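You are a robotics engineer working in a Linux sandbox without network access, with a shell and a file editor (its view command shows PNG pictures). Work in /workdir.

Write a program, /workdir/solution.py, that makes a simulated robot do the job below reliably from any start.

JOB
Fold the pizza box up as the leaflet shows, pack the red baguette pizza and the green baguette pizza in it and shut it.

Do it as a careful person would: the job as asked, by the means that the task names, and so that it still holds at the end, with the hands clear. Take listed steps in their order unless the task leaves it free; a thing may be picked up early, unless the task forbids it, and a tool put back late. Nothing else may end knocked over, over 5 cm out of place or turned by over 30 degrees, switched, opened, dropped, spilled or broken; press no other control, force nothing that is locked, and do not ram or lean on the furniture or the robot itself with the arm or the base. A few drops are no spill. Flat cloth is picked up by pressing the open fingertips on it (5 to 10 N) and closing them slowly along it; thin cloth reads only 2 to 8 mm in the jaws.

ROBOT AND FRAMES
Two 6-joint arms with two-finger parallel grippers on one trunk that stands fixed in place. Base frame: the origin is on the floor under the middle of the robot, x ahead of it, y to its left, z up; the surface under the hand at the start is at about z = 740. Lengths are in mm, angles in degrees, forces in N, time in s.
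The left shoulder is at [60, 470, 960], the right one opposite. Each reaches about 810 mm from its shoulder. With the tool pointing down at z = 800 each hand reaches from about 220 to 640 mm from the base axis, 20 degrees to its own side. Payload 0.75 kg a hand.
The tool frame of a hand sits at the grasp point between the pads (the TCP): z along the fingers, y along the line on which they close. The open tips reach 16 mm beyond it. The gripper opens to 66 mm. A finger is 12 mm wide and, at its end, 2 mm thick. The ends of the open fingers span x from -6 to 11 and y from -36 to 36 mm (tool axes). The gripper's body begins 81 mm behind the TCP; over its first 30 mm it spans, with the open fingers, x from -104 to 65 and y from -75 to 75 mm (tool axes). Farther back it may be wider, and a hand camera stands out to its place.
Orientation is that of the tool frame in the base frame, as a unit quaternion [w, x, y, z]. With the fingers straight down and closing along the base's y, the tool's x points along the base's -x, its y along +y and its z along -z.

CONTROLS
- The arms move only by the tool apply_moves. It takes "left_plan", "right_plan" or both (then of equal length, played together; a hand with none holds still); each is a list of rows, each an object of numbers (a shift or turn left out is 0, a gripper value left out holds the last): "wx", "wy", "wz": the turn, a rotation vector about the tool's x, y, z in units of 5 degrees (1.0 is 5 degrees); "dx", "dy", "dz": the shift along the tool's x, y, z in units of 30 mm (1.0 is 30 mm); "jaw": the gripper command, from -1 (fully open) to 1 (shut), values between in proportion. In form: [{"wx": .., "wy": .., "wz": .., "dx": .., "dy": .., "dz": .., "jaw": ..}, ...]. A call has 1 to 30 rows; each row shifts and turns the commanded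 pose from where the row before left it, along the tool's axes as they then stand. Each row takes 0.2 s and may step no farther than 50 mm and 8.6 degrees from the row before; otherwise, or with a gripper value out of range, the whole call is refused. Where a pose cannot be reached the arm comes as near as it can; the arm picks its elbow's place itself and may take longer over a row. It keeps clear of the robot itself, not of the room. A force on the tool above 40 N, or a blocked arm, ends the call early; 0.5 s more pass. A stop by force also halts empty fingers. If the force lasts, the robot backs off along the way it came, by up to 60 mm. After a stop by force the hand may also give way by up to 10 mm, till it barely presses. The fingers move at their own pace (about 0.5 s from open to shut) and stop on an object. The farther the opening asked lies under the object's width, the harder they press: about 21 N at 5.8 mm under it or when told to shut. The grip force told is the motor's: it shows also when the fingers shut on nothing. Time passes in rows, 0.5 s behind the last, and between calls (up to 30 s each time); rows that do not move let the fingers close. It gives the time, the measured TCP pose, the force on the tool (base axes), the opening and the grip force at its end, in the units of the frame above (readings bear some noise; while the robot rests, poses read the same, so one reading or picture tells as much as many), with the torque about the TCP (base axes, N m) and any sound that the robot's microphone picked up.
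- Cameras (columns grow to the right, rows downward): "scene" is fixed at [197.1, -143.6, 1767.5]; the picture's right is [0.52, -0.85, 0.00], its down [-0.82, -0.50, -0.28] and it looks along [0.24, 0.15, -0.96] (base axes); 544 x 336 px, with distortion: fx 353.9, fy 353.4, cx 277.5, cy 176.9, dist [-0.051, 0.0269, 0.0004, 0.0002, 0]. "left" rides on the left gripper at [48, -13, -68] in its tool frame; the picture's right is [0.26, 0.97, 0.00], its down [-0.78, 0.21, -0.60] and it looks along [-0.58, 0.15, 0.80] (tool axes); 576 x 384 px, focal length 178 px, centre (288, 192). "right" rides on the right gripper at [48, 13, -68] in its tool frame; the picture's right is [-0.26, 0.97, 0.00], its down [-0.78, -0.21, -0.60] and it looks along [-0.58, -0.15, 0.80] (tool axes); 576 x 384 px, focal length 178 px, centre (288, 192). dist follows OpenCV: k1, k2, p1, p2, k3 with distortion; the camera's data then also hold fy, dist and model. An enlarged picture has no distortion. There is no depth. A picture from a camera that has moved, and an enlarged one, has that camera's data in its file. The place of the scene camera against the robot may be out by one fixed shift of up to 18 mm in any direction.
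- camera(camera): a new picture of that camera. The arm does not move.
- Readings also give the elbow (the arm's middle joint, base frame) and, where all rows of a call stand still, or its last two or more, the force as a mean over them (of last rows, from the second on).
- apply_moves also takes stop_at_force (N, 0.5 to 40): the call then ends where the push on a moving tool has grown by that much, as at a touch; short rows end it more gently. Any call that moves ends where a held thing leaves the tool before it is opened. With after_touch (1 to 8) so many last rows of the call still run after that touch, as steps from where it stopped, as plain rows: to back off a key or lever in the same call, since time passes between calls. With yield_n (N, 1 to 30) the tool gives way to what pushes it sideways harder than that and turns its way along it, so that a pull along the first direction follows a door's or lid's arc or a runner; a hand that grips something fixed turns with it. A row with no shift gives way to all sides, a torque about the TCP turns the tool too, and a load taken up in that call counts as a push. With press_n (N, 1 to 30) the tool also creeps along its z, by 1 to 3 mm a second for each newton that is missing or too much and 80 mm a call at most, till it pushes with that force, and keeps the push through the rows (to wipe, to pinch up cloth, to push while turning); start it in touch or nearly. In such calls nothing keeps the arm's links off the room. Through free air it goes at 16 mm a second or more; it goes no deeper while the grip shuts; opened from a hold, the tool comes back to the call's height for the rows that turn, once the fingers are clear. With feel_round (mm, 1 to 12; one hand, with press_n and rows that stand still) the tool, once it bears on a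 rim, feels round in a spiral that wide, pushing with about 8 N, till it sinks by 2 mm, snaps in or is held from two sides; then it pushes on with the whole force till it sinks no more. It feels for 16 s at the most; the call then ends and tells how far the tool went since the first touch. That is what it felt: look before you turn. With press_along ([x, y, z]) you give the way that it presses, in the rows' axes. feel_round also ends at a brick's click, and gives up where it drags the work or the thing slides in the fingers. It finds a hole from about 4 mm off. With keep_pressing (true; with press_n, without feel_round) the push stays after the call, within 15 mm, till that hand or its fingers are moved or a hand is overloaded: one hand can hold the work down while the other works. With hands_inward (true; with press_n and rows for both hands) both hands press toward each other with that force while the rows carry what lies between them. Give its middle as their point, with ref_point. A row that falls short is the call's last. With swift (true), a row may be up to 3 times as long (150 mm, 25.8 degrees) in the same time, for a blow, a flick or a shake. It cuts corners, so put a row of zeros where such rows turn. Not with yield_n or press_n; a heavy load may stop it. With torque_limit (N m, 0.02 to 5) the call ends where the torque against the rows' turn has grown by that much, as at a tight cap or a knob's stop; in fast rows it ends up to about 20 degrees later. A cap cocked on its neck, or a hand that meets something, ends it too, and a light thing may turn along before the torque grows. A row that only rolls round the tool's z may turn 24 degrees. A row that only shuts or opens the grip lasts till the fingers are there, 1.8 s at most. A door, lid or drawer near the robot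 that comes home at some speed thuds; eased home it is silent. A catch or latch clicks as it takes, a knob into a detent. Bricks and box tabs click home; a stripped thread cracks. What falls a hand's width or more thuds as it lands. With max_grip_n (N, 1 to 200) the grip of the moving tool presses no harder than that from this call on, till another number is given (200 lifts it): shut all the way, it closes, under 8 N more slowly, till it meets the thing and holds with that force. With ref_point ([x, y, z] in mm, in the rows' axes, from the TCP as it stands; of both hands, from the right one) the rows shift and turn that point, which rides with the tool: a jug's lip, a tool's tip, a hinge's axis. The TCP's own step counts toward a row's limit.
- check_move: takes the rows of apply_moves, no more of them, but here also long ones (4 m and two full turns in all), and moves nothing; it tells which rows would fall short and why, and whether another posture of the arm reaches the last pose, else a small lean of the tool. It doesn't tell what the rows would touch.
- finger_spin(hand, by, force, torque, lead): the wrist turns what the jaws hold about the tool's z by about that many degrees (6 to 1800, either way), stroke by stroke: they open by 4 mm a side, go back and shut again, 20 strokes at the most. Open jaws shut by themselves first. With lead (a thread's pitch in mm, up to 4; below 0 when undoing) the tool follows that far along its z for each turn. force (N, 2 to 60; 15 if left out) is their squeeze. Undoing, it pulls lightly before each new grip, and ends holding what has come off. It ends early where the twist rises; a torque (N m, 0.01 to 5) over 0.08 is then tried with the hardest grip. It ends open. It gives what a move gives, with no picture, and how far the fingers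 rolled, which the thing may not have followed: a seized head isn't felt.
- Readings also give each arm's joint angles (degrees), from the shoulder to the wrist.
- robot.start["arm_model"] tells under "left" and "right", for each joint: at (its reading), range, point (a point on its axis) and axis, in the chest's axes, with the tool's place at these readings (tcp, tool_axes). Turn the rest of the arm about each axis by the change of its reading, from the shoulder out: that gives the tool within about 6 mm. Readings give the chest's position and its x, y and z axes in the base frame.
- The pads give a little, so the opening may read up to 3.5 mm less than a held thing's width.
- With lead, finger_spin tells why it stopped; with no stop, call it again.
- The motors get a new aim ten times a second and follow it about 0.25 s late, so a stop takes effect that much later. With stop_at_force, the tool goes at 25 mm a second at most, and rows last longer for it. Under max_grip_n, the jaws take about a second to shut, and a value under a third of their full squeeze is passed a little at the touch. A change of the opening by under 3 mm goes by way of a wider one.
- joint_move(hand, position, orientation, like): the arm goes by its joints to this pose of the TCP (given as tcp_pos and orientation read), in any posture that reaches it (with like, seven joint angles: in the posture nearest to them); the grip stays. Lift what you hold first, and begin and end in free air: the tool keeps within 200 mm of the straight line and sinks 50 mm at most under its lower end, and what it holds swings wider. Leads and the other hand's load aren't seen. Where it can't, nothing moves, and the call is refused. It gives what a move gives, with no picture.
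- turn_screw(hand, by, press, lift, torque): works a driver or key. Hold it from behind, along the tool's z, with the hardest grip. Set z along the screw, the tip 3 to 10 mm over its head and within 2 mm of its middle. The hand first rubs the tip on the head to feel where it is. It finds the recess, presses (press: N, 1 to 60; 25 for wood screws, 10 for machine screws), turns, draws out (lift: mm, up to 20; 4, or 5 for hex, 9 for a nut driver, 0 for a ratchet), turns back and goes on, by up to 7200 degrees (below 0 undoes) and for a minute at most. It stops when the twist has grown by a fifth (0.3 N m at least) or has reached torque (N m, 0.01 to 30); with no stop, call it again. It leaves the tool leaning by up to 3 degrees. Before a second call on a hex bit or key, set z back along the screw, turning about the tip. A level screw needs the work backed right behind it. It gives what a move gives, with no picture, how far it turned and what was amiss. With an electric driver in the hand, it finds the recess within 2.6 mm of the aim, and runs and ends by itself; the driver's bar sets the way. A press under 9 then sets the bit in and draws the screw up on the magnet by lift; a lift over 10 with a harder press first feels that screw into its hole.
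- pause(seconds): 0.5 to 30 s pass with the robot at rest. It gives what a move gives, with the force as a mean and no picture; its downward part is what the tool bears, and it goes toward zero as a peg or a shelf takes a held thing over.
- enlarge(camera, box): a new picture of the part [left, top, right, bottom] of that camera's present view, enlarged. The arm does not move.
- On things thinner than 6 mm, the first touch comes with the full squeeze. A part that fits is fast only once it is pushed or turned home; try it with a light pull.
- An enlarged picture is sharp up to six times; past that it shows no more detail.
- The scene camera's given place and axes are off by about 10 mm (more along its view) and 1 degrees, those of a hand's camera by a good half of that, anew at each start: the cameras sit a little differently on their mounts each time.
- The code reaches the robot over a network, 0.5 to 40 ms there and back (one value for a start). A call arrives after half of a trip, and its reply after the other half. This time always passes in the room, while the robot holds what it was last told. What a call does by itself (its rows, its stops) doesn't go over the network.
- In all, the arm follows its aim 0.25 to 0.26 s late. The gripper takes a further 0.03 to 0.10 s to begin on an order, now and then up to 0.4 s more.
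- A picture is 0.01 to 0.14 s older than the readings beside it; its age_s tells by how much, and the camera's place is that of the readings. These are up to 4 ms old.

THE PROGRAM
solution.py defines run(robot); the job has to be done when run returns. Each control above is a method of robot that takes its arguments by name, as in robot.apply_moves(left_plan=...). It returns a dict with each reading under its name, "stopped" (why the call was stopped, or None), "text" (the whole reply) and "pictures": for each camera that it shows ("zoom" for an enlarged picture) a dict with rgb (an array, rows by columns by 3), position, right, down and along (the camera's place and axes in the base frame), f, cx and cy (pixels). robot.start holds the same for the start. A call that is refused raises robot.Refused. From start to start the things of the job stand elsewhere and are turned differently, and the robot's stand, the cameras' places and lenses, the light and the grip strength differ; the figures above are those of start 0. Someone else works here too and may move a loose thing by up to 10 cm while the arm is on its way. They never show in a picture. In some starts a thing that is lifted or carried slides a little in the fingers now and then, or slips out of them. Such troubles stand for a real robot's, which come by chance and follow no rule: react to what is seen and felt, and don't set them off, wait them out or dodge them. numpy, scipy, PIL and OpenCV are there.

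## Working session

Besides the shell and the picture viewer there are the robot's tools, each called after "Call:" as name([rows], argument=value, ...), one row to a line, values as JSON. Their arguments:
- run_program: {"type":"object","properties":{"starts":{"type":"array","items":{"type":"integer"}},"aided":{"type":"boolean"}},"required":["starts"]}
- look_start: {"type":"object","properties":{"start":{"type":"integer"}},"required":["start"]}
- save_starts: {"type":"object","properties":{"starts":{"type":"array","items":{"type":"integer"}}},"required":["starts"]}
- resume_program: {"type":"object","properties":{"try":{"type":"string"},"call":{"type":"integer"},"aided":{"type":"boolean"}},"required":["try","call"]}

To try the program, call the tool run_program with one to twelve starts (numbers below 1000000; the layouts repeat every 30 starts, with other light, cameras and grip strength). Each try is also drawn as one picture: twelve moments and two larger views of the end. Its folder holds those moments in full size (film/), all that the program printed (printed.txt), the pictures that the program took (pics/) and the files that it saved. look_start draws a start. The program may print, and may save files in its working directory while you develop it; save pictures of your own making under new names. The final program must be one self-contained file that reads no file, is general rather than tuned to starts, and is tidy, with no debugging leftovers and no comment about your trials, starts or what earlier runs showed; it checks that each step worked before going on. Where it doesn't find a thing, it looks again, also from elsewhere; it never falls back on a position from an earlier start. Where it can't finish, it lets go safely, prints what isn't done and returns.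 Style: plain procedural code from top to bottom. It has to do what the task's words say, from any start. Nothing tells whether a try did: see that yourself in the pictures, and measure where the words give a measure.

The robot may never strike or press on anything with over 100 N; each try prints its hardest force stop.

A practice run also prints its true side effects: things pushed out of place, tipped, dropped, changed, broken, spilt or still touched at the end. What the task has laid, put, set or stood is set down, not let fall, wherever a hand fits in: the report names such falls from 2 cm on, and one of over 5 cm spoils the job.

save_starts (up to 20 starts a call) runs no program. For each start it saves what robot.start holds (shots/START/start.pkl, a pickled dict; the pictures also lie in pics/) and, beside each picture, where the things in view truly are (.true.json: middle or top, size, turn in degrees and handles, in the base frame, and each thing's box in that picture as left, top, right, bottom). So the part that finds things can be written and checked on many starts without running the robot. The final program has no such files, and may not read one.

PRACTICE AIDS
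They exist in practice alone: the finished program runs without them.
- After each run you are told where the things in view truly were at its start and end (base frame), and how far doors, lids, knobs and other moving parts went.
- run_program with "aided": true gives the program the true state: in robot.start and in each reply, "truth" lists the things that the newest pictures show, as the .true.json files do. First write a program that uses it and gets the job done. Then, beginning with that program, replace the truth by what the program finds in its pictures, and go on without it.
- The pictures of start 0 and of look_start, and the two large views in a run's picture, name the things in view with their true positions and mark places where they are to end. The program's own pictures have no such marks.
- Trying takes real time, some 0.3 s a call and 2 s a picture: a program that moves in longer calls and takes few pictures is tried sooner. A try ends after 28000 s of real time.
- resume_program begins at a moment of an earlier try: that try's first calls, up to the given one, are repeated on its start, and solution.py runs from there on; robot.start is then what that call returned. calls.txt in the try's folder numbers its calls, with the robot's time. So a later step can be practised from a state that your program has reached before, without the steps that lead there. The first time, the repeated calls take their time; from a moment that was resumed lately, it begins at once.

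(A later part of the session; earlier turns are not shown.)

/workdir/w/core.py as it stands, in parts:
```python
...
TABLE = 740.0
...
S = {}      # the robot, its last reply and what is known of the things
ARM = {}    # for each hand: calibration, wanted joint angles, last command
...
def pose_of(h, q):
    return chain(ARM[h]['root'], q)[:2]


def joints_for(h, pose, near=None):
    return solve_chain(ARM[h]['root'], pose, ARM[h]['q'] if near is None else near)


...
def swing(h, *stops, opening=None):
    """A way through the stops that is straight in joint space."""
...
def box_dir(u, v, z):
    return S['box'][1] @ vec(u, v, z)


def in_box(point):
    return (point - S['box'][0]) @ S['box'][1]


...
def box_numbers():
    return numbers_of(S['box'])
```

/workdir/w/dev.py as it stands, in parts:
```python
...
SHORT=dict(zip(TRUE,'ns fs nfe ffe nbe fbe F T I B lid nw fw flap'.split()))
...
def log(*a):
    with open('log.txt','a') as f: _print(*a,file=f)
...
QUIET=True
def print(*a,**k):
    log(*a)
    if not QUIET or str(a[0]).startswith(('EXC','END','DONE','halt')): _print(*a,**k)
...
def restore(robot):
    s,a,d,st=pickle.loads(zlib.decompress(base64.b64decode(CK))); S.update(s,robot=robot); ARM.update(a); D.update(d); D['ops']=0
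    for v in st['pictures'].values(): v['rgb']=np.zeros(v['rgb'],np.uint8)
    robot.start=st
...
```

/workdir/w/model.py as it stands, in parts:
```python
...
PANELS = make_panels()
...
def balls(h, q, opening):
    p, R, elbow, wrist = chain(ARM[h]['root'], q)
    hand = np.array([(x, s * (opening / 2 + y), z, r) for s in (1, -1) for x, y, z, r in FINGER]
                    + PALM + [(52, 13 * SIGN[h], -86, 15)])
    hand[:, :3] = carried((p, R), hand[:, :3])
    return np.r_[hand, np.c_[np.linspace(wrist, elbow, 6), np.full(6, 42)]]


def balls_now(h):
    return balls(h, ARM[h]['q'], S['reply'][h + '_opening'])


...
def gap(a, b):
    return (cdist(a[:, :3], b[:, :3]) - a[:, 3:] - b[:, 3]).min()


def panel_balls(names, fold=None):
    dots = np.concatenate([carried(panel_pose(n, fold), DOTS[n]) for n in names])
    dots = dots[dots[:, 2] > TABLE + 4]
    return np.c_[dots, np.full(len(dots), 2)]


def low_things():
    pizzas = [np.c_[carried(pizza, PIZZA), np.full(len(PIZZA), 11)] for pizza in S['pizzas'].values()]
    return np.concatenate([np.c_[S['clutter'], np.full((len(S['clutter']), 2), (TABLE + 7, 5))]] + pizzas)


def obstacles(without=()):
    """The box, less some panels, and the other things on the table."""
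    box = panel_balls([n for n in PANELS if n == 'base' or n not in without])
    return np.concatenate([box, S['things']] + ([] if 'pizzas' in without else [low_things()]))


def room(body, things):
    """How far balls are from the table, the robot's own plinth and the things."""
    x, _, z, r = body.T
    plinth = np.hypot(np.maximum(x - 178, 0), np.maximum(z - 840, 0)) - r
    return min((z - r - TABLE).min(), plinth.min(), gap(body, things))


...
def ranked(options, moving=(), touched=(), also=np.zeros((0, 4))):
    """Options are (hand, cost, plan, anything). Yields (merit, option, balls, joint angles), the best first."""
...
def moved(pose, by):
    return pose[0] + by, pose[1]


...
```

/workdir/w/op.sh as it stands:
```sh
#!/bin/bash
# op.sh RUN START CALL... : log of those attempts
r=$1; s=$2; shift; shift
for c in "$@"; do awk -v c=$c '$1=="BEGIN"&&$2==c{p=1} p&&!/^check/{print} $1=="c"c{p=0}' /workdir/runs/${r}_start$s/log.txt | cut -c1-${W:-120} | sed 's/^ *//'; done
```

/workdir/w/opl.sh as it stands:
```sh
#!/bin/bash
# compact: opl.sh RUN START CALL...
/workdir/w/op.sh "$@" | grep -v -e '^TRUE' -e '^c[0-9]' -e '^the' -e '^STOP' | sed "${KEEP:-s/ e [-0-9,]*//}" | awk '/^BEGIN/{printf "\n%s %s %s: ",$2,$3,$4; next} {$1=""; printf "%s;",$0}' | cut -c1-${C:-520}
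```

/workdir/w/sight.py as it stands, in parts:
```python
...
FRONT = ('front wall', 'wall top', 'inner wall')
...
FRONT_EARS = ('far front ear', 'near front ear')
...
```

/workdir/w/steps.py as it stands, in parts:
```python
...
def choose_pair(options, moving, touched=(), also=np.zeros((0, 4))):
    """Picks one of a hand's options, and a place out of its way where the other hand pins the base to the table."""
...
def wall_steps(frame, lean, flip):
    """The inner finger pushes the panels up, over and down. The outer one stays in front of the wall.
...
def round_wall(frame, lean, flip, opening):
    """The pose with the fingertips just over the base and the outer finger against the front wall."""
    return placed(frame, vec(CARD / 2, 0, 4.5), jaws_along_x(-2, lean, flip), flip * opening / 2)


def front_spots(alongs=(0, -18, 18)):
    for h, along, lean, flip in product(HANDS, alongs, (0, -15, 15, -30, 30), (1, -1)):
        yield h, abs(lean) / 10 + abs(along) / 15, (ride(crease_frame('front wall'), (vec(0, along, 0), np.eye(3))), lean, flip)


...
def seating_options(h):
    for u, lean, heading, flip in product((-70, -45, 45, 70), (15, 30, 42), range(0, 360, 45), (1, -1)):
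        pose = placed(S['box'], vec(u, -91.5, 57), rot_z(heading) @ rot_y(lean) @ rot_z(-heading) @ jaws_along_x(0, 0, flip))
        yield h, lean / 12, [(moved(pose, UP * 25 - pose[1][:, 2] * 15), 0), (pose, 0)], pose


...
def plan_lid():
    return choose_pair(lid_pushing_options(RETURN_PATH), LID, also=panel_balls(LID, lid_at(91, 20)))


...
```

```bash
cd /workdir; W=130 w/op.sh 086 0 439 522; W=130 w/op.sh 086 13 471 540
```

```text
BEGIN 439 wall
l holds 52,13,5 e -2,1,0 f 0,1,23 o 0,17 
r  0,-173,62 e 0,0,-1 f -2,-1,1 o 66,0 F=59
r  -1,-149,68 e 1,-2,-2 f -2,-2,1 o 66,0 ffe=88 F=72
r  -2,-130,65 e 2,-2,0 f -2,-3,2 o 65,0 F=85
r  -2,-114,60 e 2,-1,1 f -2,-7,3 o 65,0 nfe=90 ffe=90 F=90 T=14 I=20
r  -2,-106,55 e 2,-2,3 f -2,-7,5 o 65,0 T=32 I=22
r  -2,-102,48 e 2,0,3 f -3,-3,7 o 66,1 T=50
r  -3,-96,41 e 2,3,5 f -3,-1,6 o 57,2 T=75
r  2,-90,38 e -2,6,3 f -3,-2,5 o 43,1 F=87 T=94 I=20
r held 4,-89,37 e -4,5,3 f -2,-1,4 o 43,1 
r  8,-86,34 e -8,5,-2 f -3,-1,7 o 39,2 T=97 I=26
r  7,-86,26 e -7,4,-2 f -3,-1,5 o 35,2 fs=90 I=42
r  7,-88,23 e -7,3,-3 f -1,0,4 o 27,2 I=56
r  3,-81,15 e -3,0,-8 f -2,-10,7 o 35,5 I=49
r  3,-80,14 e -3,-1,-8 f -1,-8,8 o 36,6 
r shut -2,-80,1 e 2,-5,5 f 5,4,2 o 35,20 T=80 I=67
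r shut -7,-77,3 e 6,-4,3 f -4,-7,6 o 46,19 F=81 T=50 I=46
r shut -6,-75,1 e 6,-4,5 f 2,-1,4 o 47,18 F=84 T=53 I=33
r shut -6,-76,2 e 5,-2,5 f 1,-1,5 o 44,21 F=81 T=46 I=45
r shut -5,-77,2 e 5,-2,5 f 2,0,5 o 42,21 T=41 I=43
r shut -5,-78,2 e 5,-3,5 f 3,0,4 o 42,18 I=39
r shut -6,-76,1 e 6,-4,5 f 1,0,4 o 43,20 T=48 I=33
r shut -5,-77,1 e 5,-3,5 f 1,0,1 o 42,21 T=39 I=45
the inner wall does not go down
TRUE [401, 109, 741] 0.0 ns=89? fs=88? nfe=88? ffe=86? nbe=90 fbe=94 F=51? T=48? I=33?
c439 wall r4 400,107,0 q87 T=32 I=53
BEGIN 522 wall
l holds -52,60,4 e 2,0,-1 f 0,1,26 o 0,15 
r  15,-107,50 e 3,0,3 f 0,-1,-2 o 60,0 F=54 T=56
r  15,-92,60 e 3,-5,-4 f 0,-3,-3 o 61,1 ffe=88 F=75
r  16,-83,55 e 2,-1,-1 f -1,-4,-1 o 60,2 F=81
r  18,-72,52 e 0,1,-2 f -4,-8,3 o 61,3 nfe=90 ffe=90 F=90
r  23,-88,32 e -5,4,8 f -1,3,4 o 43,3 F=85 T=70 I=60
r held 22,-90,29 e -4,6,11 f 0,3,2 o 43,2 T=75
r  22,-90,24 e -4,9,7 f -1,-1,2 o 40,1 F=88 T=88
r  23,-86,22 e -5,4,2 f 0,0,0 o 35,1 
r  23,-87,22 e -5,2,-2 f -1,0,2 o 28,1 T=93 I=64
r  21,-78,18 e -2,-3,-11 f -4,-11,6 o 36,4 F=90 T=91 I=53
r  21,-78,13 e -3,-3,-7 f 1,-6,7 o 35,4 I=56
r shut 20,-84,6 e -2,1,0 f 0,-5,4 o 19,21 F=89 T=79 I=89
r shut 15,-90,2 e 3,-2,4 f 2,1,0 o 9,19 T=71 I=109
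r eased 14,-90,2 e 4,-3,4 f 3,4,1 o 10,4 
l 4 -70,-93,60 e 0,-1,-1 f -1,0,7 o 0,15 
l 12 -70,-93,60 e 0,0,-1 f -1,0,15 o 0,15 
l 20 -70,-93,60 e 0,0,-1 f 1,-1,22 o 0,15 
l 26 -70,-93,60 e 0,0,-1 f -1,-2,22 o 0,15 
l 30 -70,-93,60 e 0,0,-1 f 1,-2,29 o 0,16 
l held -71,-93,60 e 0,-1,-1 f 1,-1,32 o 0,16 
l 4 -71,-94,60 e 1,0,-1 f -1,1,3 o 0,15 t1 
l 12 -71,-93,60 e 1,0,-1 f 0,0,11 o 0,15 
l 20 -71,-93,60 e 1,0,-1 f 0,-1,20 o 0,15 
l 26 -71,-93,60 e 1,0,-1 f 1,0,26 o 0,15 
l 30 -71,-93,60 e 1,0,-1 f 0,0,28 o 0,15 
TEXT heard: click, click
l held -71,-91,57 e 1,-2,2 f 0,-1,29 o 0,15 T=94 I=86
TRUE [388, 107, 741] -9.0 ns=90? fs=90? nfe=90? ffe=90? nbe=90 fbe=93? F=90? T=93? I=87?
c522 wall r7 388,105,-9 q91 F=88 T=90 I=90 ffe=90
BEGIN 471 wall
l holds -3,20,1 e 3,0,1 f -1,1,21 o 0,26 
r  4,-175,65 e 1,0,0 f -1,-3,1 o 66,0 F=58
r  4,-149,69 e 1,-3,-1 f -1,-3,1 o 66,0 F=72
r  3,-131,69 e 2,-2,-2 f -1,-5,1 o 66,0 ffe=89 F=84
r  1,-116,62 e 4,0,2 f -2,-8,3 o 65,0 F=90 T=12 I=22
r  1,-109,56 e 4,-1,3 f 0,-7,5 o 65,0 T=28 I=26
r  1,-104,50 e 4,1,3 f -2,-5,6 o 66,0 T=48
r  2,-96,42 e 3,2,7 f -2,-2,6 o 56,1 T=77 I=24
r  8,-90,39 e -3,5,4 f -3,-3,5 o 42,1 ns=90 F=88 T=94
r held 8,-90,38 e -3,5,5 f -3,-2,4 o 42,1 T=96
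r  13,-85,37 e -8,3,-3 f -3,-2,6 o 39,1 I=27
r  14,-85,31 e -9,3,-4 f -1,-2,5 o 34,2 I=42
r  14,-87,26 e -9,2,-4 f 0,-2,5 o 26,2 I=57
r  10,-80,20 e -5,0,-10 f -2,-21,8 o 34,0 I=50
the right hand is caught
TRUE [358, 178, 741] -9.0 ns=88 fs=90 nfe=89? ffe=87? nbe=92 fbe=95 F=51? T=55? I=24?
c471 wall r3 359,177,-10 q85 T=52 I=28 !ns:88/82
BEGIN 540 wall
l holds 48,20,2 e 2,0,1 f 0,0,24 o 0,26 
r  -14,-110,48 e -1,2,5 f 0,-1,0 o 60,0 F=56 T=60
r  -18,-91,57 e 4,-7,0 f 0,-3,-3 o 60,1 ffe=89 F=78 T=57
r  -18,-82,53 e 5,-3,2 f 0,-3,-2 o 60,2 F=83
r  -13,-73,56 e 0,1,-5 f -8,-10,3 o 61,2 nfe=91 F=90
r  -17,-91,40 e 5,-2,8 f 4,6,3 o 56,3 nfe=88 F=76 T=73 I=39
r  -14,-88,42 e 1,3,0 f -7,-3,11 o 42,1 ns=90 T=71 I=46
r held -13,-87,41 e 1,2,0 f -5,-1,7 o 42,2 
STOP 558 stopped in row 2 (right hand): the held thing left the tool; the comma
STOP 559 stopped (right hand): the held thing left the tool; the commanded pose
r  -7,-86,37 e -6,4,-5 f -7,-1,8 o 39,4 F=81 T=62 I=63
STOP 561 stopped in row 2 (right hand): the held thing left the tool; the comma
r  -3,-98,18 e -10,15,7 f -5,-3,3 o 34,1 F=88 T=88 I=68
r  -2,-97,19 e -10,11,2 f -4,-2,0 o 27,2 I=70
r  -2,-84,24 e -9,5,-9 f -4,-11,0 o 35,3 nfe=90 F=90 T=83 I=60
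r  -2,-84,20 e -9,5,-5 f 0,-7,4 o 35,5 
r shut -3,-88,19 e -9,5,-11 f 3,-6,9 o 18,28 I=80
r shut -9,-90,14 e -4,-3,-7 f 5,-1,3 o 16,22 T=76 I=93
r shut -17,-91,11 e 4,-2,-3 f -3,-6,5 o 8,33 T=71 I=109
TEXT heard: click, click
r eased -18,-88,10 e 6,-5,-2 f 2,0,4 o 10,5 T=80 I=100
l 4 71,-78,57 e -1,-3,4 f -1,2,6 o 0,25 t1 
l 12 71,-78,57 e -1,-3,4 f 0,1,14 o 0,26 t1 
l 20 71,-78,56 e -1,-3,4 f 1,-1,19 o 0,26 t1 
l 26 71,-77,55 e -1,-4,5 f -1,0,24 o 0,26 T=90 I=91
l 30 71,-76,55 e -1,-4,6 f 1,-2,27 o 0,26 T=92 I=88
l held 71,-76,55 e -1,-5,6 f 0,-1,32 o 0,26 T=95 I=86
TRUE [413, 158, 742] 11.0 ns=90 fs=90? nfe=90? ffe=90? nbe=92 fbe=95 F=90? T=94? I=86?
c540 wall r1 416,157,10 q80 F=91 T=91 I=98
```

```bash
cd /workdir; W=130 w/op.sh 086 2 474 562;  W=130 w/op.sh 086 22 380; W=130 w/op.sh 086 7 555
```

```text
BEGIN 474 wall
l holds 50,16,5 e 0,-1,0 f -1,1,23 o 0,22 
r  -1,-174,61 e 1,0,0 f 0,-1,0 o 66,0 F=58
r  -1,-149,69 e 1,-2,-4 f -2,-3,0 o 66,0 F=72
r  -2,-129,65 e 2,-3,-1 f -2,-3,1 o 66,0 nfe=89 F=85
r  -3,-114,60 e 3,-1,2 f -3,-7,4 o 65,0 ffe=90 F=90 T=14 I=18
r  -3,-107,55 e 3,-1,3 f -2,-6,5 o 66,0 T=32
r  -3,-102,48 e 3,0,3 f -3,-4,6 o 66,1 T=54
r  -3,-96,39 e 3,4,7 f -3,-3,6 o 56,1 T=84
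r  7,-89,38 e -7,5,2 f -2,-1,5 o 43,2 F=87 T=96
r held 7,-89,38 e -7,5,2 f -2,-1,5 o 43,2 
r  8,-86,35 e -8,5,-4 f -2,-2,7 o 39,2 I=26
r  8,-88,28 e -8,6,-4 f -2,-1,6 o 34,2 T=97 I=46
r  7,-90,22 e -7,5,-2 f -2,0,5 o 27,2 I=62
r  1,-79,12 e -1,-1,-6 f -3,-13,7 o 36,10 T=96 I=52
STOP 498 stopped in row 1 (right hand): the held thing left the tool; the comma
STOP 501 stopped in row 1 (right hand): the held thing left the tool; the comma
r  0,-79,6 e 0,-2,0 f -3,-9,5 o 33,8 T=94 I=58
r shut -3,-77,3 e 3,-4,4 f -2,-5,-1 o 38,28 T=87 I=56
r shut -7,-76,3 e 7,-5,3 f 2,1,2 o 44,25 F=80 T=42 I=51
r shut -5,-77,3 e 5,-3,3 f 1,-1,4 o 40,28 T=32 I=48
r shut -4,-76,3 e 4,-6,4 f 3,2,1 o 40,27 T=36 I=41
r shut -4,-77,3 e 4,-5,4 f 3,3,1 o 39,27 T=31 I=46
r shut -4,-79,3 e 4,-4,3 f 3,1,2 o 39,25 F=78 T=33 I=44
r shut -3,-78,4 e 3,-4,3 f 3,2,1 o 39,24 
r shut -3,-79,4 e 3,-4,2 f 3,3,3 o 39,25 T=32
the inner wall does not go down
TRUE [397, 109, 742] 1.0 ns=90? fs=90? nfe=87? ffe=88? nbe=94 fbe=95? F=51? T=47? I=30?
c474 wall r4 399,107,0 q86 F=53 T=45 I=30
BEGIN 562 wall
l holds 51,15,5 e -1,0,0 f -1,-1,23 o 0,20 
r  -2,-132,60 e 2,-2,0 f -2,-3,1 o 66,0 T=52
r  -1,-120,55 e 1,1,2 f -2,-3,2 o 66,0 F=57 T=61
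r  -1,-107,50 e 1,-1,2 f -3,-3,2 o 66,0 F=66 T=65 I=32
r  -1,-105,41 e 1,4,8 f -2,-4,2 o 66,0 T=75 I=37
r  -2,-103,41 e 2,2,7 f 0,-3,2 o 66,0 
r  -3,-101,41 e 3,2,4 f -1,-3,2 o 66,0 
r  -2,-95,43 e 2,3,3 f -3,-1,2 o 56,0 
r  1,-85,42 e -1,2,-1 f -5,-4,4 o 42,2 ns=92 fs=92 nfe=98 ffe=99 F=77 I=42
r held 2,-85,41 e -2,2,0 f -3,-2,4 o 42,0 nfe=89 ffe=89 T=73 I=44
STOP 582 stopped in row 2 (right hand): the held thing left the tool; the comma
STOP 583 stopped (right hand): the held thing left the tool; the commanded pose
r  6,-83,36 e -6,2,-4 f -2,-2,2 o 40,2 F=83 T=75 I=49
r  7,-86,27 e -7,4,-3 f -3,-2,3 o 34,1 F=88 T=88 I=55
STOP 586 stopped in row 2 (right hand): the held thing left the tool; the comma
r  7,-87,24 e -6,2,-5 f -2,-2,3 o 27,1 T=97
r  5,-81,17 e -5,0,-11 f -3,-9,7 o 34,5 F=90 I=50
r  5,-80,15 e -5,0,-8 f -2,-9,10 o 35,6 
r shut 5,-87,7 e -5,2,-1 f 1,-7,6 o 18,24 F=89 T=79 I=89
r shut -5,-87,3 e 5,-5,3 f 2,0,3 o 17,22 T=75 I=96
r shut -10,-86,3 e 10,-7,3 f 1,-2,6 o 17,21 
r shut -9,-88,3 e 9,-5,3 f -1,-3,7 o 12,29 T=70 I=106
r shut -8,-88,3 e 8,-4,3 f -5,-8,1 o 8,28 T=76 I=105
r eased -8,-87,3 e 8,-6,3 f 1,-1,4 o 11,4 T=77 I=102
TEXT heard: click, click
TEXT left hand out of reach, approached as far as the arm can: row 27 (row 27: the arm would meet the other arm; short by 3.0
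the arm stopped: it fell short
TRUE [401, 97, 741] 1.0 ns=90? fs=91? nfe=90? ffe=90? nbe=94 fbe=95? F=90? T=81? I=98?
c562 wall r4 403,94,1 q92 F=90 T=31 I=104 ffe=83
BEGIN 380 wall
l holds 49,15,3 e 1,0,1 f -1,1,26 o 0,21 
r  -1,-173,61 e 1,0,1 f -1,-1,0 o 65,0 F=60
r  -1,-149,70 e 1,-1,-4 f -3,-3,1 o 65,0 ffe=88 F=73
r  -2,-130,65 e 2,-1,-1 f -2,-5,2 o 65,0 nfe=89 F=86
r  -2,-114,61 e 2,-1,1 f -2,-7,4 o 65,0 ffe=90 F=90 T=15 I=15
r  -2,-106,56 e 2,-2,2 f -1,-5,6 o 65,0 T=33
r  -3,-101,49 e 2,-1,2 f -1,-3,6 o 66,1 T=51
r  -2,-95,41 e 2,3,5 f -3,0,6 o 56,2 T=78
r  2,-89,37 e -2,6,3 f -4,-2,6 o 43,1 ns=90 F=88 T=97
r held 2,-89,37 e -2,5,3 f -2,-1,6 o 43,1 
r  8,-85,34 e -7,4,-3 f -3,0,5 o 40,2 I=23
r  8,-87,26 e -8,6,-2 f -2,-1,7 o 34,2 I=46
r  7,-90,21 e -7,4,-2 f -2,-1,4 o 28,2 I=60
r  3,-80,13 e -3,-1,-7 f -4,-11,8 o 36,5 I=51
r  4,-80,9 e -4,-1,-3 f 2,-3,6 o 36,5 I=52
r shut 0,-87,3 e 0,3,3 f 1,-4,5 o 20,23 T=81 I=86
r shut -6,-84,2 e 6,-5,4 f 7,6,0 o 27,22 T=58 I=99
r shut -8,-85,2 e 8,-3,4 f 3,4,2 o 26,22 T=53 I=105
r shut -9,-85,2 e 8,-4,4 f 3,3,2 o 25,22 T=50 I=108
r shut -9,-85,2 e 9,-4,4 f 1,2,4 o 26,22 
r shut -9,-84,2 e 9,-3,4 f 1,-2,0 o 28,25 T=60 I=96
r shut -9,-85,2 e 9,-2,4 f 2,-1,4 o 27,22 T=56 I=101
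r shut -9,-84,2 e 9,-2,5 f 1,-1,4 o 27,21 T=58 I=99
the inner wall does not go down
TRUE [436, -55, 761] 0.0 t5 ns=88 fs=90? nfe=88 ffe=87 nbe=89? fbe=77? F=51 T=50 I=65 B=2? lid=2?
c380 wall r3 435,-59,0 q77 F=56 T=39 I=63 nbe=83 !F:51/56 T:50/39
BEGIN 555 wall
l holds 52,15,3 e -1,0,1 f -1,2,23 o 0,17 
r  1,-173,64 e -1,0,-2 f -1,-3,1 o 66,0 F=59
r  0,-150,68 e 0,-1,-2 f -1,-2,2 o 66,0 ffe=88 F=71
r  -1,-131,65 e 1,-1,-1 f -2,-3,0 o 65,0 F=84
r  -3,-114,60 e 3,-1,2 f -2,-7,4 o 65,0 nfe=90 ffe=90 F=90 T=13 I=18
r  -3,-107,55 e 3,-1,3 f -1,-6,6 o 65,0 T=30 I=21
r  -3,-102,47 e 2,0,4 f -2,-4,7 o 66,1 T=51
r  -2,-96,41 e 2,4,5 f -3,-4,7 o 57,1 T=76
r  6,-88,37 e -5,4,3 f -2,0,5 o 43,2 F=88 T=95 I=19
r held 6,-88,37 e -6,4,3 f -2,-1,4 o 43,1 
r  7,-84,34 e -7,3,-2 f -2,-1,6 o 40,2 T=97 I=25
r  7,-86,28 e -7,4,-4 f -1,0,6 o 34,2 fs=90 I=43
r  6,-88,21 e -6,3,-2 f -1,-1,4 o 27,2 I=59
r  0,-80,14 e 0,-1,-7 f -2,-7,5 o 36,3 I=51
r  1,-80,11 e 0,-1,-4 f -2,-11,6 o 35,5 I=52
r shut -1,-85,3 e 1,0,4 f 0,-3,3 o 23,18 T=87 I=76
r shut -2,-86,2 e 3,-5,4 f 3,4,1 o 21,18 T=83 I=83
r shut -4,-88,2 e 4,-3,4 f 2,1,4 o 16,13 F=89 T=74 I=97
r shut -4,-88,2 e 4,-5,4 f 2,2,2 o 16,17 I=99
r shut -3,-90,2 e 3,-3,4 f 1,-1,0 o 12,21 T=70 I=107
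r shut -3,-92,3 e 3,-1,3 f 0,-2,-4 o 8,20 I=109
r eased -4,-91,3 e 4,-3,3 f 0,-1,-1 o 10,10 
the left hand finds no free way
TRUE [409, 91, 742] -9.0 ns=90? fs=90? nfe=90? ffe=90? nbe=86 fbe=94? F=90? T=70? I=109?
c555 wall r3 407,90,-9 q93 F=91 T=100 I=104 nfe=84 ffe=90
```

```bash
cd /workdir; cat > w/ck.py <<'E'
# exec(open('/workdir/w/ck.py').read()); load('086_start0',782): offline state of a checkpoint
import os,time
os.makedirs('/tmp/ckd',exist_ok=True); os.chdir('/tmp/ckd')
exec(''.join(open(f'/workdir/w/{f}.py').read() for f in 'core model sight steps job dev'.split())); QUIET=False
class Dummy:
    class Refused(Exception): pass
def load(run,n):
    global CK
    CK=open(f'/workdir/runs/{run}/ck_{n}.txt').read(); S.clear(); ARM.clear(); restore(Dummy())
E
cat > /tmp/a1.py <<'E'
exec(open('/workdir/w/ck.py').read())
for run,n in (('086_start0',439),('086_start13',471),('086_start2',452),('086_start7',555),('086_start7',687),('086_start22',380)):
    load(run,n); print(run,n,box_numbers(),{SHORT[k]:round(v) for k,v in S['fold'].items() if v>3})
    options=[]
    for h, cost, spot in front_spots():
        steps = wall_steps(*spot)
        plan = [(moved(steps[0][0], box_dir(0, -30, 25)), 66)] + [step[:2] for step in steps[::2]] + [(round_wall(*spot, 12), 12)]
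        options.append((h, cost, plan, (steps, spot)))
    print('  work',[(w[1][0][0],round(w[0],1),w[1][3][1][1:]) for w in islice(ranked(options,FRONT,FRONT_EARS),5)])
    try:
        m,work,hold=choose_pair(options, FRONT, FRONT_EARS, panel_balls(FRONT, dict(zip(FRONT, (91, 74, 11)))))
        sq=work[2][-len(balls_now(work[1][0])):]
        print('  pair',round(m,1),round(work[0],1),round(hold[0],1),work[1][3][1][1:],'seat',[(round(s[0],1),in_box(s[1][3][0]).round()) for s in islice(ranked(seating_options(hold[1][0]), FRONT, also=sq + (0, 0, 0, 8)),2)])
    except Trouble as e: print('  ',e)
E
python3 /tmp/a1.py
```

```text
086_start0 439 [400.6  84.8  -0.4] {'F': 51, 'I': 3, 'ns': 90, 'nfe': 89, 'nbe': 91, 'fs': 89, 'ffe': 81, 'fbe': 95}
  work [('r', np.float64(11.1), (0, -1)), ('r', 10.8, (0, -1)), ('r', np.float64(6.6), (0, -1)), ('r', np.float64(5.1), (15, -1)), ('r', np.float64(4.5), (15, -1))]
  pair 10.7 11.1 10.7 (0, -1) seat [(np.float64(1.2), array([-81., -93.,  69.])), (np.float64(1.2), array([-81., -90.,  69.]))]
086_start13 471 [393.7 142.1  -9.8] {'F': 50, 'I': 6, 'ns': 82, 'nfe': 89, 'nbe': 93, 'fs': 89, 'ffe': 87, 'fbe': 96}
  work [('r', np.float64(2.6), (30, -1)), ('r', np.float64(1.8), (30, 1)), ('r', np.float64(1.3), (30, 1)), ('r', np.float64(1.2), (30, -1)), ('r', np.float64(1.1), (30, -1))]
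  pair 2.6 2.6 11.8 (30, -1) seat [(np.float64(5.0), array([ 70., -86.,  74.])), (np.float64(5.0), array([ 70., -84.,  72.]))]
086_start2 452 [401.5  85.9   0.4] {'F': 49, 'I': 5, 'ns': 89, 'nfe': 87, 'nbe': 95, 'fs': 90, 'ffe': 89, 'fbe': 96}
  work [('r', 10.8, (0, -1)), ('r', np.float64(10.6), (0, -1)), ('r', np.float64(6.2), (15, -1)), ('r', np.float64(6.0), (0, -1)), ('r', np.float64(5.6), (15, -1))]
  pair 10.7 10.8 10.7 (0, -1) seat []
086_start7 555 [404.9  87.   -9.3] {'F': 51, 'I': 7, 'ns': 88, 'nfe': 88, 'nbe': 86, 'fs': 88, 'ffe': 81, 'fbe': 95}
  work [('r', np.float64(10.3), (0, -1)), ('r', np.float64(8.9), (0, -1)), ('r', np.float64(5.9), (0, -1)), ('r', np.float64(4.3), (30, 1)), ('r', np.float64(3.9), (-15, -1))]
  pair 10.3 10.3 10.7 (0, -1) seat [(np.float64(0.4), array([-81., -90.,  69.])), (np.float64(0.4), array([-81., -93.,  69.]))]
086_start7 687 [429.  140.5  10.7] {'F': 15, 'T': 34, 'I': 53, 'ns': 89, 'nfe': 84, 'nbe': 86, 'fs': 89, 'ffe': 90, 'fbe': 95}
  work []
   the hands cannot both get at the front wall
086_start22 380 [401.   84.6  -0.5] {'F': 51, 'ns': 88, 'nfe': 89, 'nbe': 90, 'fs': 89, 'ffe': 89, 'fbe': 95}
  work [('r', np.float64(11.4), (0, -1)), ('r', 10.8, (0, -1)), ('r', np.float64(7.0), (0, -1)), ('r', np.float64(5.1), (15, -1)), ('r', np.float64(4.5), (15, -1))]
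  pair 10.7 11.4 10.7 (0, -1) seat [(np.float64(0.4), array([-81., -93.,  69.])), (np.float64(0.4), array([-81., -90.,  69.]))]
```

```bash
cd /workdir; cat > /tmp/a2.py <<'E'
exec(open('/workdir/w/ck.py').read())
load('086_start0',782); print(box_numbers(),{SHORT[k]:round(v) for k,v in S['fold'].items() if v>3})
m,work,hold=plan_lid(); h=work[1][0]; g=hold[1][0]
print(m,h,work[3],in_box(pose_of(h,work[3])[0]),pose_of(h,work[3])[1][:,2], 'park',ARM[h]['park'],pose_of(h,ARM[h]['park'])[0])
pose=hold[1][2][1][0]; ARM[g]['q']=joints_for(g,pose,hold[3])[0]; S['reply'][g+'_opening']=0
things=np.r_[obstacles(), balls_now(g)]
for o in (0,66): 
    b=balls(h,work[3],o); print(o,room(b,things),(b[:,2]-b[:,3]-TABLE).min(),gap(b,obstacles()),gap(b,balls_now(g)))
way=swing(h,work[3],opening=0); print([round(min(room(balls(h,q,o),things) for o in (0,66))) for q,_,_ in way])
print([round(gap(balls(h,q,66),low_things())) for q,_,_ in way]); print([round(gap(balls(h,q,66),S['things'])) for q,_,_ in way])
print([round(gap(balls(h,q,66),panel_balls(PANELS))) for q,_,_ in way])
E
python3 /tmp/a2.py; W=130 w/op.sh 086 0 759 782
```

```text
[358.8  84.5 -14.8] {'F': 88, 'T': 90, 'I': 90, 'B': 18, 'flap': 62, 'ns': 89, 'nw': 85, 'nfe': 90, 'nbe': 91, 'fs': 89, 'fw': 83, 'ffe': 90, 'fbe': 95}
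10.850296487037246 left [ 14.8  42.8  95.5 -41.9  75.2  53.3] [  1.5 369.6  43.6] [-0.2 -0.7 -0.7] park [  1.7 -27.8 128.3  -5.5  78.9  -2.4] [ 270.8  458.  1001.4]
0 24.376178944889105 30.509010837085043 24.376178944889105 349.2729725805046
66 5.985231596331005 5.985231596331005 10.779644433700689 322.89837282636836
[149, 136, 118, 98, 76, 57, 38, 21, 12, -3, 0, 6]
[230, 217, 204, 190, 174, 158, 143, 119, 96, 73, 47, 16]
[419, 392, 366, 339, 314, 290, 267, 245, 227, 210, 197, 186]
[149, 136, 120, 98, 76, 57, 42, 37, 15, -3, 0, 11]
BEGIN 759 lid
r holds -2,-14,3 e 0,-1,1 f 1,0,22 o 0,15 lid=-0
l shut 0,333,19 e 0,0,2 f 4,0,-1 o 2,20 flap=88
l  0,299,134 e 0,1,3 f 1,0,-3 o 2,21 lid=13 flap=64
l  0,196,225 e 0,0,2 f -2,0,-5 o 2,21 B=55 lid=11 flap=52
l  0,195,226 e 0,1,1 f -1,1,-5 o 2,21 
l held 0,194,226 e 0,2,1 f -2,0,-4 o 2,21 
TRUE [359, 87, 741] -15.0 ns=90? fs=90? nfe=90? ffe=90? nbe=89 fbe=93? F=90? T=92? I=87? B=19 lid=-2 nw=85 fw=82 flap=61
c759 lid l11 359,85,-15 q88 B=18
BEGIN 782 lid
r holds -1,-15,3 e 0,0,1 f 1,1,23 o 0,16 
the left hand finds no free way
TRUE [359, 87, 741] -15.0 ns=90? fs=90? nfe=90? ffe=90? nbe=89 fbe=93? F=90? T=92? I=87? B=19 lid=-2 nw=85 fw=82 flap=61
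c782 lid l11 359,85,-15 q87 
```

```bash
cd /workdir; KEEP='s/xx//' C=700 w/opl.sh 086 0 50 69 127 575 693; KEEP='s/xx//' C=700 w/opl.sh 086 2 50 66 142;  KEEP='s/xx//' C=700 w/opl.sh 086 7 49 66 98 110 188
```

```text
50 lift fs:  landed (-15, 1) 21 90,33,5 e 1,1,-1 f -3,1,19 o 66,0; level -2.1 -36 90,33,5 e 1,1,-1 f 6,-2,26 o 66,0; level -2.7 25 90,34,5 e 1,2,-2 f -1,5,24 o 66,0; near 86,34,6 e 0,1,-2 f 10,-3,20 o 58,11; grip 86,34,5 e 1,1,-1 f 9,-3,26 o 58,20; 10 86,35,5 e 1,0,0 f 8,-2,22 o 49,21 fs=13;
69 lift fs:  landed (-15, 1) 21 90,35,5 e 2,0,-1 f -5,4,21 o 66,1 fs=0; level -2.1 -9 90,35,5 e 2,0,-1 f 4,2,26 o 66,0; near 86,36,5 e 1,-1,-1 f 7,-2,18 o 60,12; grip 86,36,5 e 1,-1,-1 f 9,-2,24 o 59,21; 10 87,36,5 e 1,-1,0 f 7,-1,22 o 50,21 fs=13; 21 86,36,5 e -3,-1,-1 f 7,-3,24 o 50,21 fs=23;
127 lift ns:  landed (0, 1) 21 -92,21,3 e 0,-1,-1 f -1,1,19 o 66,0; level -2.1 -23 -92,21,3 e 0,-1,-1 f -4,1,22 o 66,0; level -2.7 35 -92,21,4 e 0,-1,-1 f -3,-1,18 o 66,1;
575 lift fw:  landed (0, 1) 21 83,248,4 e 0,2,-1 f 0,-1,21 o 58,1; level -2.1 -30 83,248,4 e 1,3,-1 f 3,0,24 o 57,0; level -2.7 -21 83,248,4 e 0,3,-1 f 4,0,24 o 57,0; level -3.2 33 82,247,4 e 0,3,-2 f -1,1,27 o 58,0; near 79,248,4 e -1,2,-2 f 13,-1,21 o 50,10; grip 79,248,4 e -1,2,-1 f 11,0,24 o 49,19; 10 79,247,4 e 0,3,-1 f 7,0,25 o 49,18 fw=15; 21 65,247,-5 e 13,3,8 f -6,0,25 o 0,12 fw=2;
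693 lift flap:  landed (0, 1) 21 -5,327,4 e 5,1,-1 f -8,-2,28 o 58,0; level -2.1 1 -5,327,4 e 5,2,-1 f -3,5,26 o 58,0;

50 lift fs:  landed (0, 1) 21 91,-1,3 e 1,1,-1 f -4,2,20 o 66,0; level -2.1 33 91,-1,4 e 1,1,-1 f -4,4,24 o 66,0; near 87,-1,3 e -1,1,0 f 13,-2,23 o 58,11; grip 87,-1,3 e 0,1,0 f 9,-2,24 o 57,17; 10 87,-1,4 e 0,1,0 f 5,-1,27 o 57,15 fs=14; 21 70,-3,-5 e 16,3,10 f -9,6,29 o 0,11 fs=5;
66 lift fs:  landed (0, 1) 48 90,-2,3 e 1,2,-1 f 1,-1,19 o 66,0; grip 87,-2,4 e -1,2,-1 f 9,-2,17 o 59,17; 12 87,-1,4 e 1,1,0 f 5,0,24 o 59,17 fs=21;
142 lift ns:  landed (0, 1) 21 -92,0,3 e 1,0,-1 f -2,1,18 o 66,0; level -2.1 -35 -92,0,3 e 0,0,0 f -7,1,20 o 65,0; level -2.7 -34 -91,0,3 e 0,0,-1 f -6,1,23 o 65,0; level -3.2 38 -91,1,4 e 0,-1,-1 f -3,-3,17 o 66,0; near -91,0,3 e 4,0,-1 f -14,7,26 o 55,6; grip -90,0,3 e 3,0,-1 f -5,-2,20 o 55,16; 10 -84,1,2 e -2,-1,1 f 0,-1,9 o 36,0;

49 lift fs:  landed (0, -1) 21 90,38,3 e 1,2,0 f -4,1,18 o 64,0; level -2.1 29 89,38,3 e 1,2,0 f 3,0,24 o 66,0; near 87,39,3 e 0,1,0 f 12,-3,20 o 57,8; grip 86,39,2 e 0,1,0 f 7,0,27 o 56,21;
66 lift fs:  landed (0, 1) 21 91,21,2 e 0,-1,0 f 0,-1,16 o 66,0; level -2.1 23 91,21,2 e 1,0,0 f -2,3,24 o 65,0; near 87,20,3 e 0,0,0 f 12,-2,19 o 58,8; grip 86,20,2 e 0,0,0 f 9,0,26 o 57,20; 10 86,20,3 e 1,0,1 f 6,0,29 o 57,19 fs=14; 21 72,19,-6 e 13,1,11 f -5,2,24 o 0,16 fs=0;
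98 lift fs:  landed (0, 1) 41 90,-1,2 e 2,1,0 f -2,0,18 o 66,1; grip 87,-1,5 e -1,1,-2 f 10,-3,18 o 43,21 fs=14;
110 lift fs:  landed (0, 1) 41 90,2,2 e 1,-3,0 f 4,0,12 o 65,0; grip 88,2,5 e -2,-3,-2 f 7,-1,18 o 42,21 fs=14;
188 lift ns:  landed (0, 1) 21 -92,1,2 e 0,-1,1 f 0,2,16 o 66,0; level -2.1 -33 -91,1,2 e 0,-1,1 f -3,1,20 o 65,0; level -2.7 38 -90,1,2 e -1,-1,0 f -1,-2,14 o 66,0; near -86,1,2 e -1,-1,1 f -10,2,21 o 57,6;
```

```bash
cd /workdir; ls -d runs/08[345]*; for d in runs/08[345]*; do r=$(basename $d); r=${r%%_*}; s=${d##*start}; echo "== $r $s"; grep -E '^c[0-9]+ lift|slip|F at 40' $d/log.txt | cut -c1-70 | sed 's/ [0-9]*,[-0-9]*,[-0-9]* q[0-9]*//' | tr '\n' '|'; echo; done
```

```text
runs/083_start22
runs/083_start7
runs/084_start0
runs/084_start2
runs/084_start22
runs/084_start7
runs/085_start2
runs/085_start22
runs/085_start7
== 083 22

== 083 7

== 084 0

== 084 2

== 084 22

== 084 7

== 085 2
c50 lift fs l12 fs=9|c65 lift fs l12 fs=31|c107 lift ns l12 |c124 lift ns l12 ns=8|c141 lift ns l11 ns=32|c307 lift I r9 I=7|
== 085 22
c49 lift fs l11 fs=10|c64 lift fs l12 fs=33|c114 lift ns l12 ns=8|c131 lift ns l10 |c147 lift ns l10 ns=29|c306 lift I r11 |
== 085 7
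c49 lift fs l11 |c66 lift fs l11 |c83 lift fs l12 fs=8|c98 lift fs l11 fs=34|c132 lift fs l12  !fbe:-4/2|c149 lift fs l12  !fbe:-4/2|c164 lift fs l12  !fbe:-4/2|c179 lift fs l11 |grep: runs/083_start22/log.txt: No such file or directory
grep: runs/083_start7/log.txt: No such file or directory
```

```bash
cd /workdir; KEEP='s/xx//' C=600 w/opl.sh 085 7 49 66 83 98 132 149 164 179; KEEP='s/xx//' C=600 w/opl.sh 085 2 50 107 124;  KEEP='s/xx//' C=600 w/opl.sh 085 22 49 114 131
```

```text
49 lift fs:  landed (0, -1) 21 91,39,2 e 0,1,0 f 0,1,16 o 66,0; level -2.1 -29 91,39,2 e 1,1,0 f 5,0,26 o 65,0; level -2.7 37 91,40,3 e 0,1,0 f -4,3,24 o 66,0; grip 85,42,3 e 2,-2,0 f 13,-3,23 o 41,21;
66 lift fs:  landed (0, -1) 21 92,19,3 e 0,1,0 f 1,0,16 o 66,0; level -2.1 -31 91,19,2 e 0,1,0 f 2,1,24 o 65,0; level -2.7 37 91,19,3 e 0,1,0 f -3,3,25 o 65,0; grip 85,21,3 e 2,-1,0 f 12,-2,24 o 41,21;
83 lift fs:  landed (0, -1) 21 90,0,3 e 1,0,0 f -1,0,18 o 66,0; level -2.1 -10 90,0,3 e 1,0,0 f 1,3,26 o 66,0; grip 87,1,3 e 0,-1,0 f 11,-2,21 o 53,21; 10 85,1,3 e 0,-1,0 f 8,-2,22 o 50,21 fs=14; 21 85,1,3 e -1,-1,0 f 8,-2,25 o 50,21 fs=24;
98 lift fs:  landed (0, 1) 48 90,-19,3 e 1,-1,0 f -1,2,20 o 66,2; grip 88,-19,3 e -1,-1,0 f 8,-2,19 o 50,21 fs=10; 12 88,-19,3 e -4,-1,0 f 9,-2,20 o 50,21 fs=23; 24 87,-19,2 e -4,-1,1 f 7,0,26 o 50,20 fs=35; 36 87,-19,2 e -4,-1,1 f 2,1,28 o 49,21 fs=48; 48 87,-20,2 e -4,-1,1 f 1,4,29 o 49,21 fs=59;
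132 lift fs:  landed (0, 1) 21 92,0,3 e -1,0,0 f 0,1,18 o 66,1; level -2.1 -32 92,-1,2 e 0,1,0 f 4,1,24 o 65,0; level -2.7 -20 91,-1,2 e 0,1,0 f 3,0,24 o 65,0; level -3.2 37 91,-1,2 e 0,1,0 f -1,3,25 o 66,0;
149 lift fs:  landed (0, 1) 21 90,-1,2 e 1,1,0 f -3,-1,18 o 66,0; level -2.1 -5 90,-1,2 e 1,1,0 f 4,0,27 o 66,0;
164 lift fs:  landed (0, -1) 21 90,20,3 e 2,0,0 f -4,1,18 o 65,0; level -2.1 32 89,20,3 e 2,0,0 f 4,1,26 o 66,0;
179 lift fs:  landed (0, -1) 21 90,40,3 e 2,0,0 f -9,3,20 o 64,0; level -2.1 36 89,40,3 e 2,0,0 f 6,0,24 o 66,0;

50 lift fs:  landed (0, 1) 21 90,-1,3 e 1,1,0 f -4,2,21 o 66,1; level -2.1 32 90,-1,3 e 2,1,0 f -3,3,24 o 66,0; grip 87,0,3 e 0,0,0 f 12,-3,21 o 53,16; 10 85,0,3 e 0,-1,0 f 8,-2,24 o 52,16 fs=13; 21 86,0,3 e -1,-1,1 f 7,0,24 o 51,17 fs=24;
107 lift ns:  landed (0, 1) 21 -94,0,3 e 2,0,0 f -4,1,18 o 66,0; level -2.1 -36 -93,0,3 e 2,0,0 f -9,0,22 o 65,0; level -2.7 -33 -93,0,3 e 2,0,-1 f -6,1,22 o 65,0; level -3.2 -22 -93,0,3 e 2,0,-1 f -4,-1,16 o 65,0; level -3.8 39 -93,1,3 e 2,-1,-1 f -3,-3,18 o 66,0; grip -91,-2,3 e 3,2,-1 f -12,4,25 o 44,18; 10 -87,-3,4 e 6,2,-2 f -9,4,23 o 44,16 ns=14; 21 -80,10,-6 e -1,-10,8 f -1,-1,6 o 0,0 ns=0;
124 lift ns:  landed (0, 1) 21 -92,1,3 e 1,-1,0 f -2,2,20 o 65,0; level -2.1 -31 -91,2,3 e 0,-1,0 f -6,-1,19 o 64,0; level -2.7 -31 -91,1,3 e 0,-1,0 f -6,0,18 o 64,0; level -3.2 40 -91,2,3 e 0,-2,-1 f -2,-1,17 o 66,1; grip -87,1,3 e 0,-1,-1 f -11,5,22 o 48,17; 10 -84,1,3 e 1,-1,-1 f -8,0,22 o 47,18 ns=14; 21 -83,1,4 e 1,-1,-1 f -6,1,21 o 47,17 ns=24;

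49 lift fs:  landed (0, 1) 21 91,41,2 e 1,-1,1 f -2,1,18 o 66,0; level -2.1 10 91,42,2 e 1,-1,1 f 2,3,27 o 66,0; grip 87,42,2 e 0,-3,1 f 11,-3,20 o 49,14; 10 85,42,3 e -2,-3,0 f 9,-3,22 o 49,15 fs=13; 21 85,42,3 e -2,-3,0 f 5,-1,26 o 49,14 fs=23;
114 lift ns:  landed (0, 1) 21 -92,21,2 e 1,0,0 f -4,3,18 o 65,0; level -2.1 -37 -92,21,2 e 0,0,0 f -8,1,22 o 65,0; level -2.7 -32 -92,21,2 e 1,0,0 f -5,0,18 o 65,0; level -3.2 24 -91,20,2 e 0,0,0 f -2,-2,17 o 66,0; grip -87,20,3 e 0,0,0 f -11,3,21 o 48,16; 10 -83,20,3 e 0,0,0 f -8,2,22 o 48,15 ns=14; 21 -82,20,3 e 0,0,-1 f -5,0,19 o 47,15 ns=24;
131 lift ns:  landed (0, 1) 41 -91,21,2 e 0,-1,0 f 0,0,16 o 65,0; grip -88,21,2 e 1,-1,0 f -8,2,22 o 57,14; 10 -88,21,3 e 1,-1,0 f -6,1,20 o 55,16 ns=22;
```

```bash
cd /workdir; cat > w/lf.py <<'E'
# lf.py RUN [first|second]: one line per lift
import sys,glob,re
for d in sorted(glob.glob(f'/workdir/runs/{sys.argv[1]}_start*')):
    cur=None
    for l in open(d+'/log.txt'):
        w=l.split()
        if not w: continue
        if w[0]=='BEGIN': cur=[d.split('start')[1],w[1],w[-1]] if w[2]=='lift' else None; first=False
        elif cur is None: continue
        elif re.match(r'c\d+$',w[0]):
            if len(sys.argv)<3 or (sys.argv[2]=='first')==first: print(' '.join(cur),'=>',' '.join(w[6:])[:24])
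            cur=None
        elif w[0] in 'lr' and ' o ' in l:
            f=w[w.index('f')+1].split(','); o=w[w.index('o')+1]
            if w[1]=='landed': continue
            if w[1]=='level': first=True; cur=[x for x in cur if not x.startswith('L')]+['L'+w[3]]
            else: cur.append(f"{w[1][0] if w[1][0].isalpha() else ''}{o}/{max(abs(int(f[0])),abs(int(f[1])))},{f[2]}")
        elif w[0]=='STOP': cur.append('STOP40' if '40 N' in l else 'left')
        elif 'slipped' in l: cur.append('SLIP')
        elif 'slid' in l: cur.append('SLID')
E
python3 w/lf.py 086 first; echo; python3 w/lf.py 085 first; echo; python3 w/lf.py 086 second
```

```text
0 50 fs L25 n58,11/10,20 g58,20/9,26 49,21/8,22 left => 
0 69 fs L-9 n60,12/7,18 g59,21/9,24 50,21/7,22 50,21/7,24 => fs=7
0 127 ns L35 left => 
0 143 ns L39 n54,1/14,28 g50,20/5,21 46,21/7,19 46,20/6,19 => ns=9
0 336 I L37 n54,6/11,22 g38,21/6,20 SLID => 
0 363 I L23 n55,12/11,21 g54,18/7,20 46,21/7,20 46,21/9,21 left => 
0 575 fw L33 n50,10/13,21 g49,19/11,24 49,18/7,25 0,12/6,25 SLIP => 
0 593 fw L1 n51,10/12,18 g50,20/8,27 50,19/7,26 41,20/7,23 => fw=12
0 640 nw L35 n47,1/15,30 g46,21/5,22 42,21/6,19 41,22/6,21 => nw=8
0 693 flap L1 left => 
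0 708 flap L11 n51,10/8,23 g42,21/7,19 42,21/5,15 42,21/7,29 left => flap=9
13 49 ns L35 n55,7/14,26 g55,19/4,19 51,17/10,23 49,19/6,17 => ns=8
13 126 fs L37 n57,12/16,21 g56,19/8,25 56,17/9,26 50,20/5,25 left => fs=8
13 364 I L31 n52,4/14,25 g51,17/3,18 50,17/11,19 49,15/7,20 => 
13 407 I L4 n56,13/11,18 g56,20/7,23 55,18/7,26 53,18/8,22 => I=6
13 591 fw L33 n47,4/12,21 g47,18/4,23 46,18/11,24 42,18/10,20 => fw=6
13 650 nw L34 n46,0/12,28 g44,20/4,20 43,16/7,14 42,19/7,20 => nw=10
13 719 flap L28 n49,13/11,24 g48,16/6,17 43,19/7,16 42,17/5,28 => flap=9
2 50 fs L33 n58,11/13,23 g57,17/9,24 57,15/5,27 0,11/9,29 SLIP => fs=6
2 142 ns L38 n55,6/14,26 g55,16/5,20 36,0/1,9 SLIP => 
2 159 ns L15 n56,7/10,23 g55,16/8,19 55,15/6,18 50,16/6,18 left => ns=9
2 376 I L39 n51,0/11,22 g46,15/2,13 45,17/9,22 45,17/8,23 => I=5
22 49 fs L29 n57,10/12,17 g57,15/8,24 57,14/5,26 56,14/4,27 => fs=12
22 108 ns L39 n54,3/11,23 g52,15/4,18 52,14/8,20 50,16/8,20 left => ns=8
22 304 I L28 n54,7/12,22 g53,18/6,20 53,16/8,18 52,14/6,20 => 
7 49 fs L29 n57,8/12,20 g56,21/7,27 left => 
7 66 fs L23 n58,8/12,19 g57,20/9,26 57,19/6,29 0,16/5,24 SLIP => 
7 82 fs L34 n56,6/10,19 g55,19/4,22 54,17/10,29 48,21/5,28 => fs=10
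7 188 ns L38 n57,6/10,21 left => 
7 206 ns L38 n56,6/12,22 left => 
7 224 ns L39 n54,1/14,28 g50,21/6,21 50,21/8,20 50,21/7,20 left => ns=9
7 440 I L11 n56,10/8,16 g40,21/10,20 SLID => 
7 457 I L-13 n57,13/9,18 g57,21/8,22 54,21/7,24 48,21/7,23 => I=7

2 50 fs L32 g53,16/12,21 52,16/8,24 51,17/7,24 => fs=9
2 107 ns L39 g44,18/12,25 44,16/9,23 0,0/1,6 => 
2 124 ns L40 g48,17/11,22 47,18/8,22 47,17/6,21 => ns=8
2 307 I L38 g48,16/13,24 48,15/7,19 48,17/6,20 => I=7
22 49 fs L10 g49,14/11,20 49,15/9,22 49,14/5,26 => fs=10
22 114 ns L24 g48,16/11,21 48,15/8,22 47,15/5,19 => ns=8
22 306 I L-9 g56,16/10,20 55,15/5,17 55,14/7,20 => 
7 49 fs L37 g41,21/13,23 left => 
7 66 fs L37 g41,21/12,24 left => 
7 83 fs L-10 g53,21/11,21 50,21/8,22 50,21/8,25 => fs=8
7 132 fs L37 left => !fbe:-4/2
7 149 fs L-5 left => !fbe:-4/2
7 164 fs L32 left => !fbe:-4/2
7 179 fs L36 left => 

0 85 fs g48,21/9,18 48,21/7,21 48,21/7,24 48,21/6,23 48,21/5,30 => fs=34
0 162 ns g50,21/10,21 50,21/7,19 50,21/6,20 49,21/6,20 49,21/5,19 => ns=31
0 610 fw g42,21/10,19 42,21/10,22 41,21/10,23 41,21/9,23 40,21/3,31 => fw=40
0 658 nw g51,20/11,25 41,21/5,20 41,21/10,26 41,21/6,18 39,21/6,21 => nw=36
0 727 flap g49,21/5,25 38,21/4,18 37,21/8,29 37,21/5,27 36,20/6,25 => flap=33
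13 67 ns g58,18/9,20 50,18/7,20 50,18/8,22 50,18/7,20 49,19/7,21 => ns=27
13 145 fs g50,18/7,17 50,18/11,22 50,18/8,24 49,17/7,25 49,16/9,23 => fs=27
13 608 fw g44,15/8,17 43,17/10,22 42,18/7,24 41,17/5,30 40,17/7,29 => fw=36
13 671 nw g47,17/7,20 42,15/9,22 42,18/9,23 41,17/7,17 41,17/7,20 => nw=34
13 738 flap g52,16/7,16 41,19/5,16 42,19/8,29 42,19/6,27 41,17/6,25 => flap=35
2 66 fs g59,17/9,17 59,17/5,24 left => 
2 82 fs g60,17/9,18 59,17/4,26 49,18/6,20 49,17/8,28 49,16/9,22 => fs=24
2 99 fs g50,10/6,17 49,11/5,21 42,7/7,18 42,11/7,19 40,10/8,19 => fs=43
2 178 ns g55,17/9,24 50,16/7,18 50,16/7,21 50,16/7,18 49,16/7,20 => ns=32
22 65 fs g58,16/9,19 57,16/6,25 50,15/8,21 49,14/10,23 49,15/4,31 => fs=33
22 128 ns g56,16/9,21 55,14/7,20 50,16/7,19 49,14/8,22 49,14/7,19 => ns=27
7 98 fs g43,21/10,18 SLID => 
7 110 fs g42,21/7,18 SLID => 
7 122 fs g50,21/9,17 50,21/10,22 49,21/7,25 49,21/2,28 48,21/6,26 => fs=35
7 246 ns g49,21/10,23 49,21/7,20 49,21/7,18 49,22/6,16 48,22/7,22 => ns=28
```

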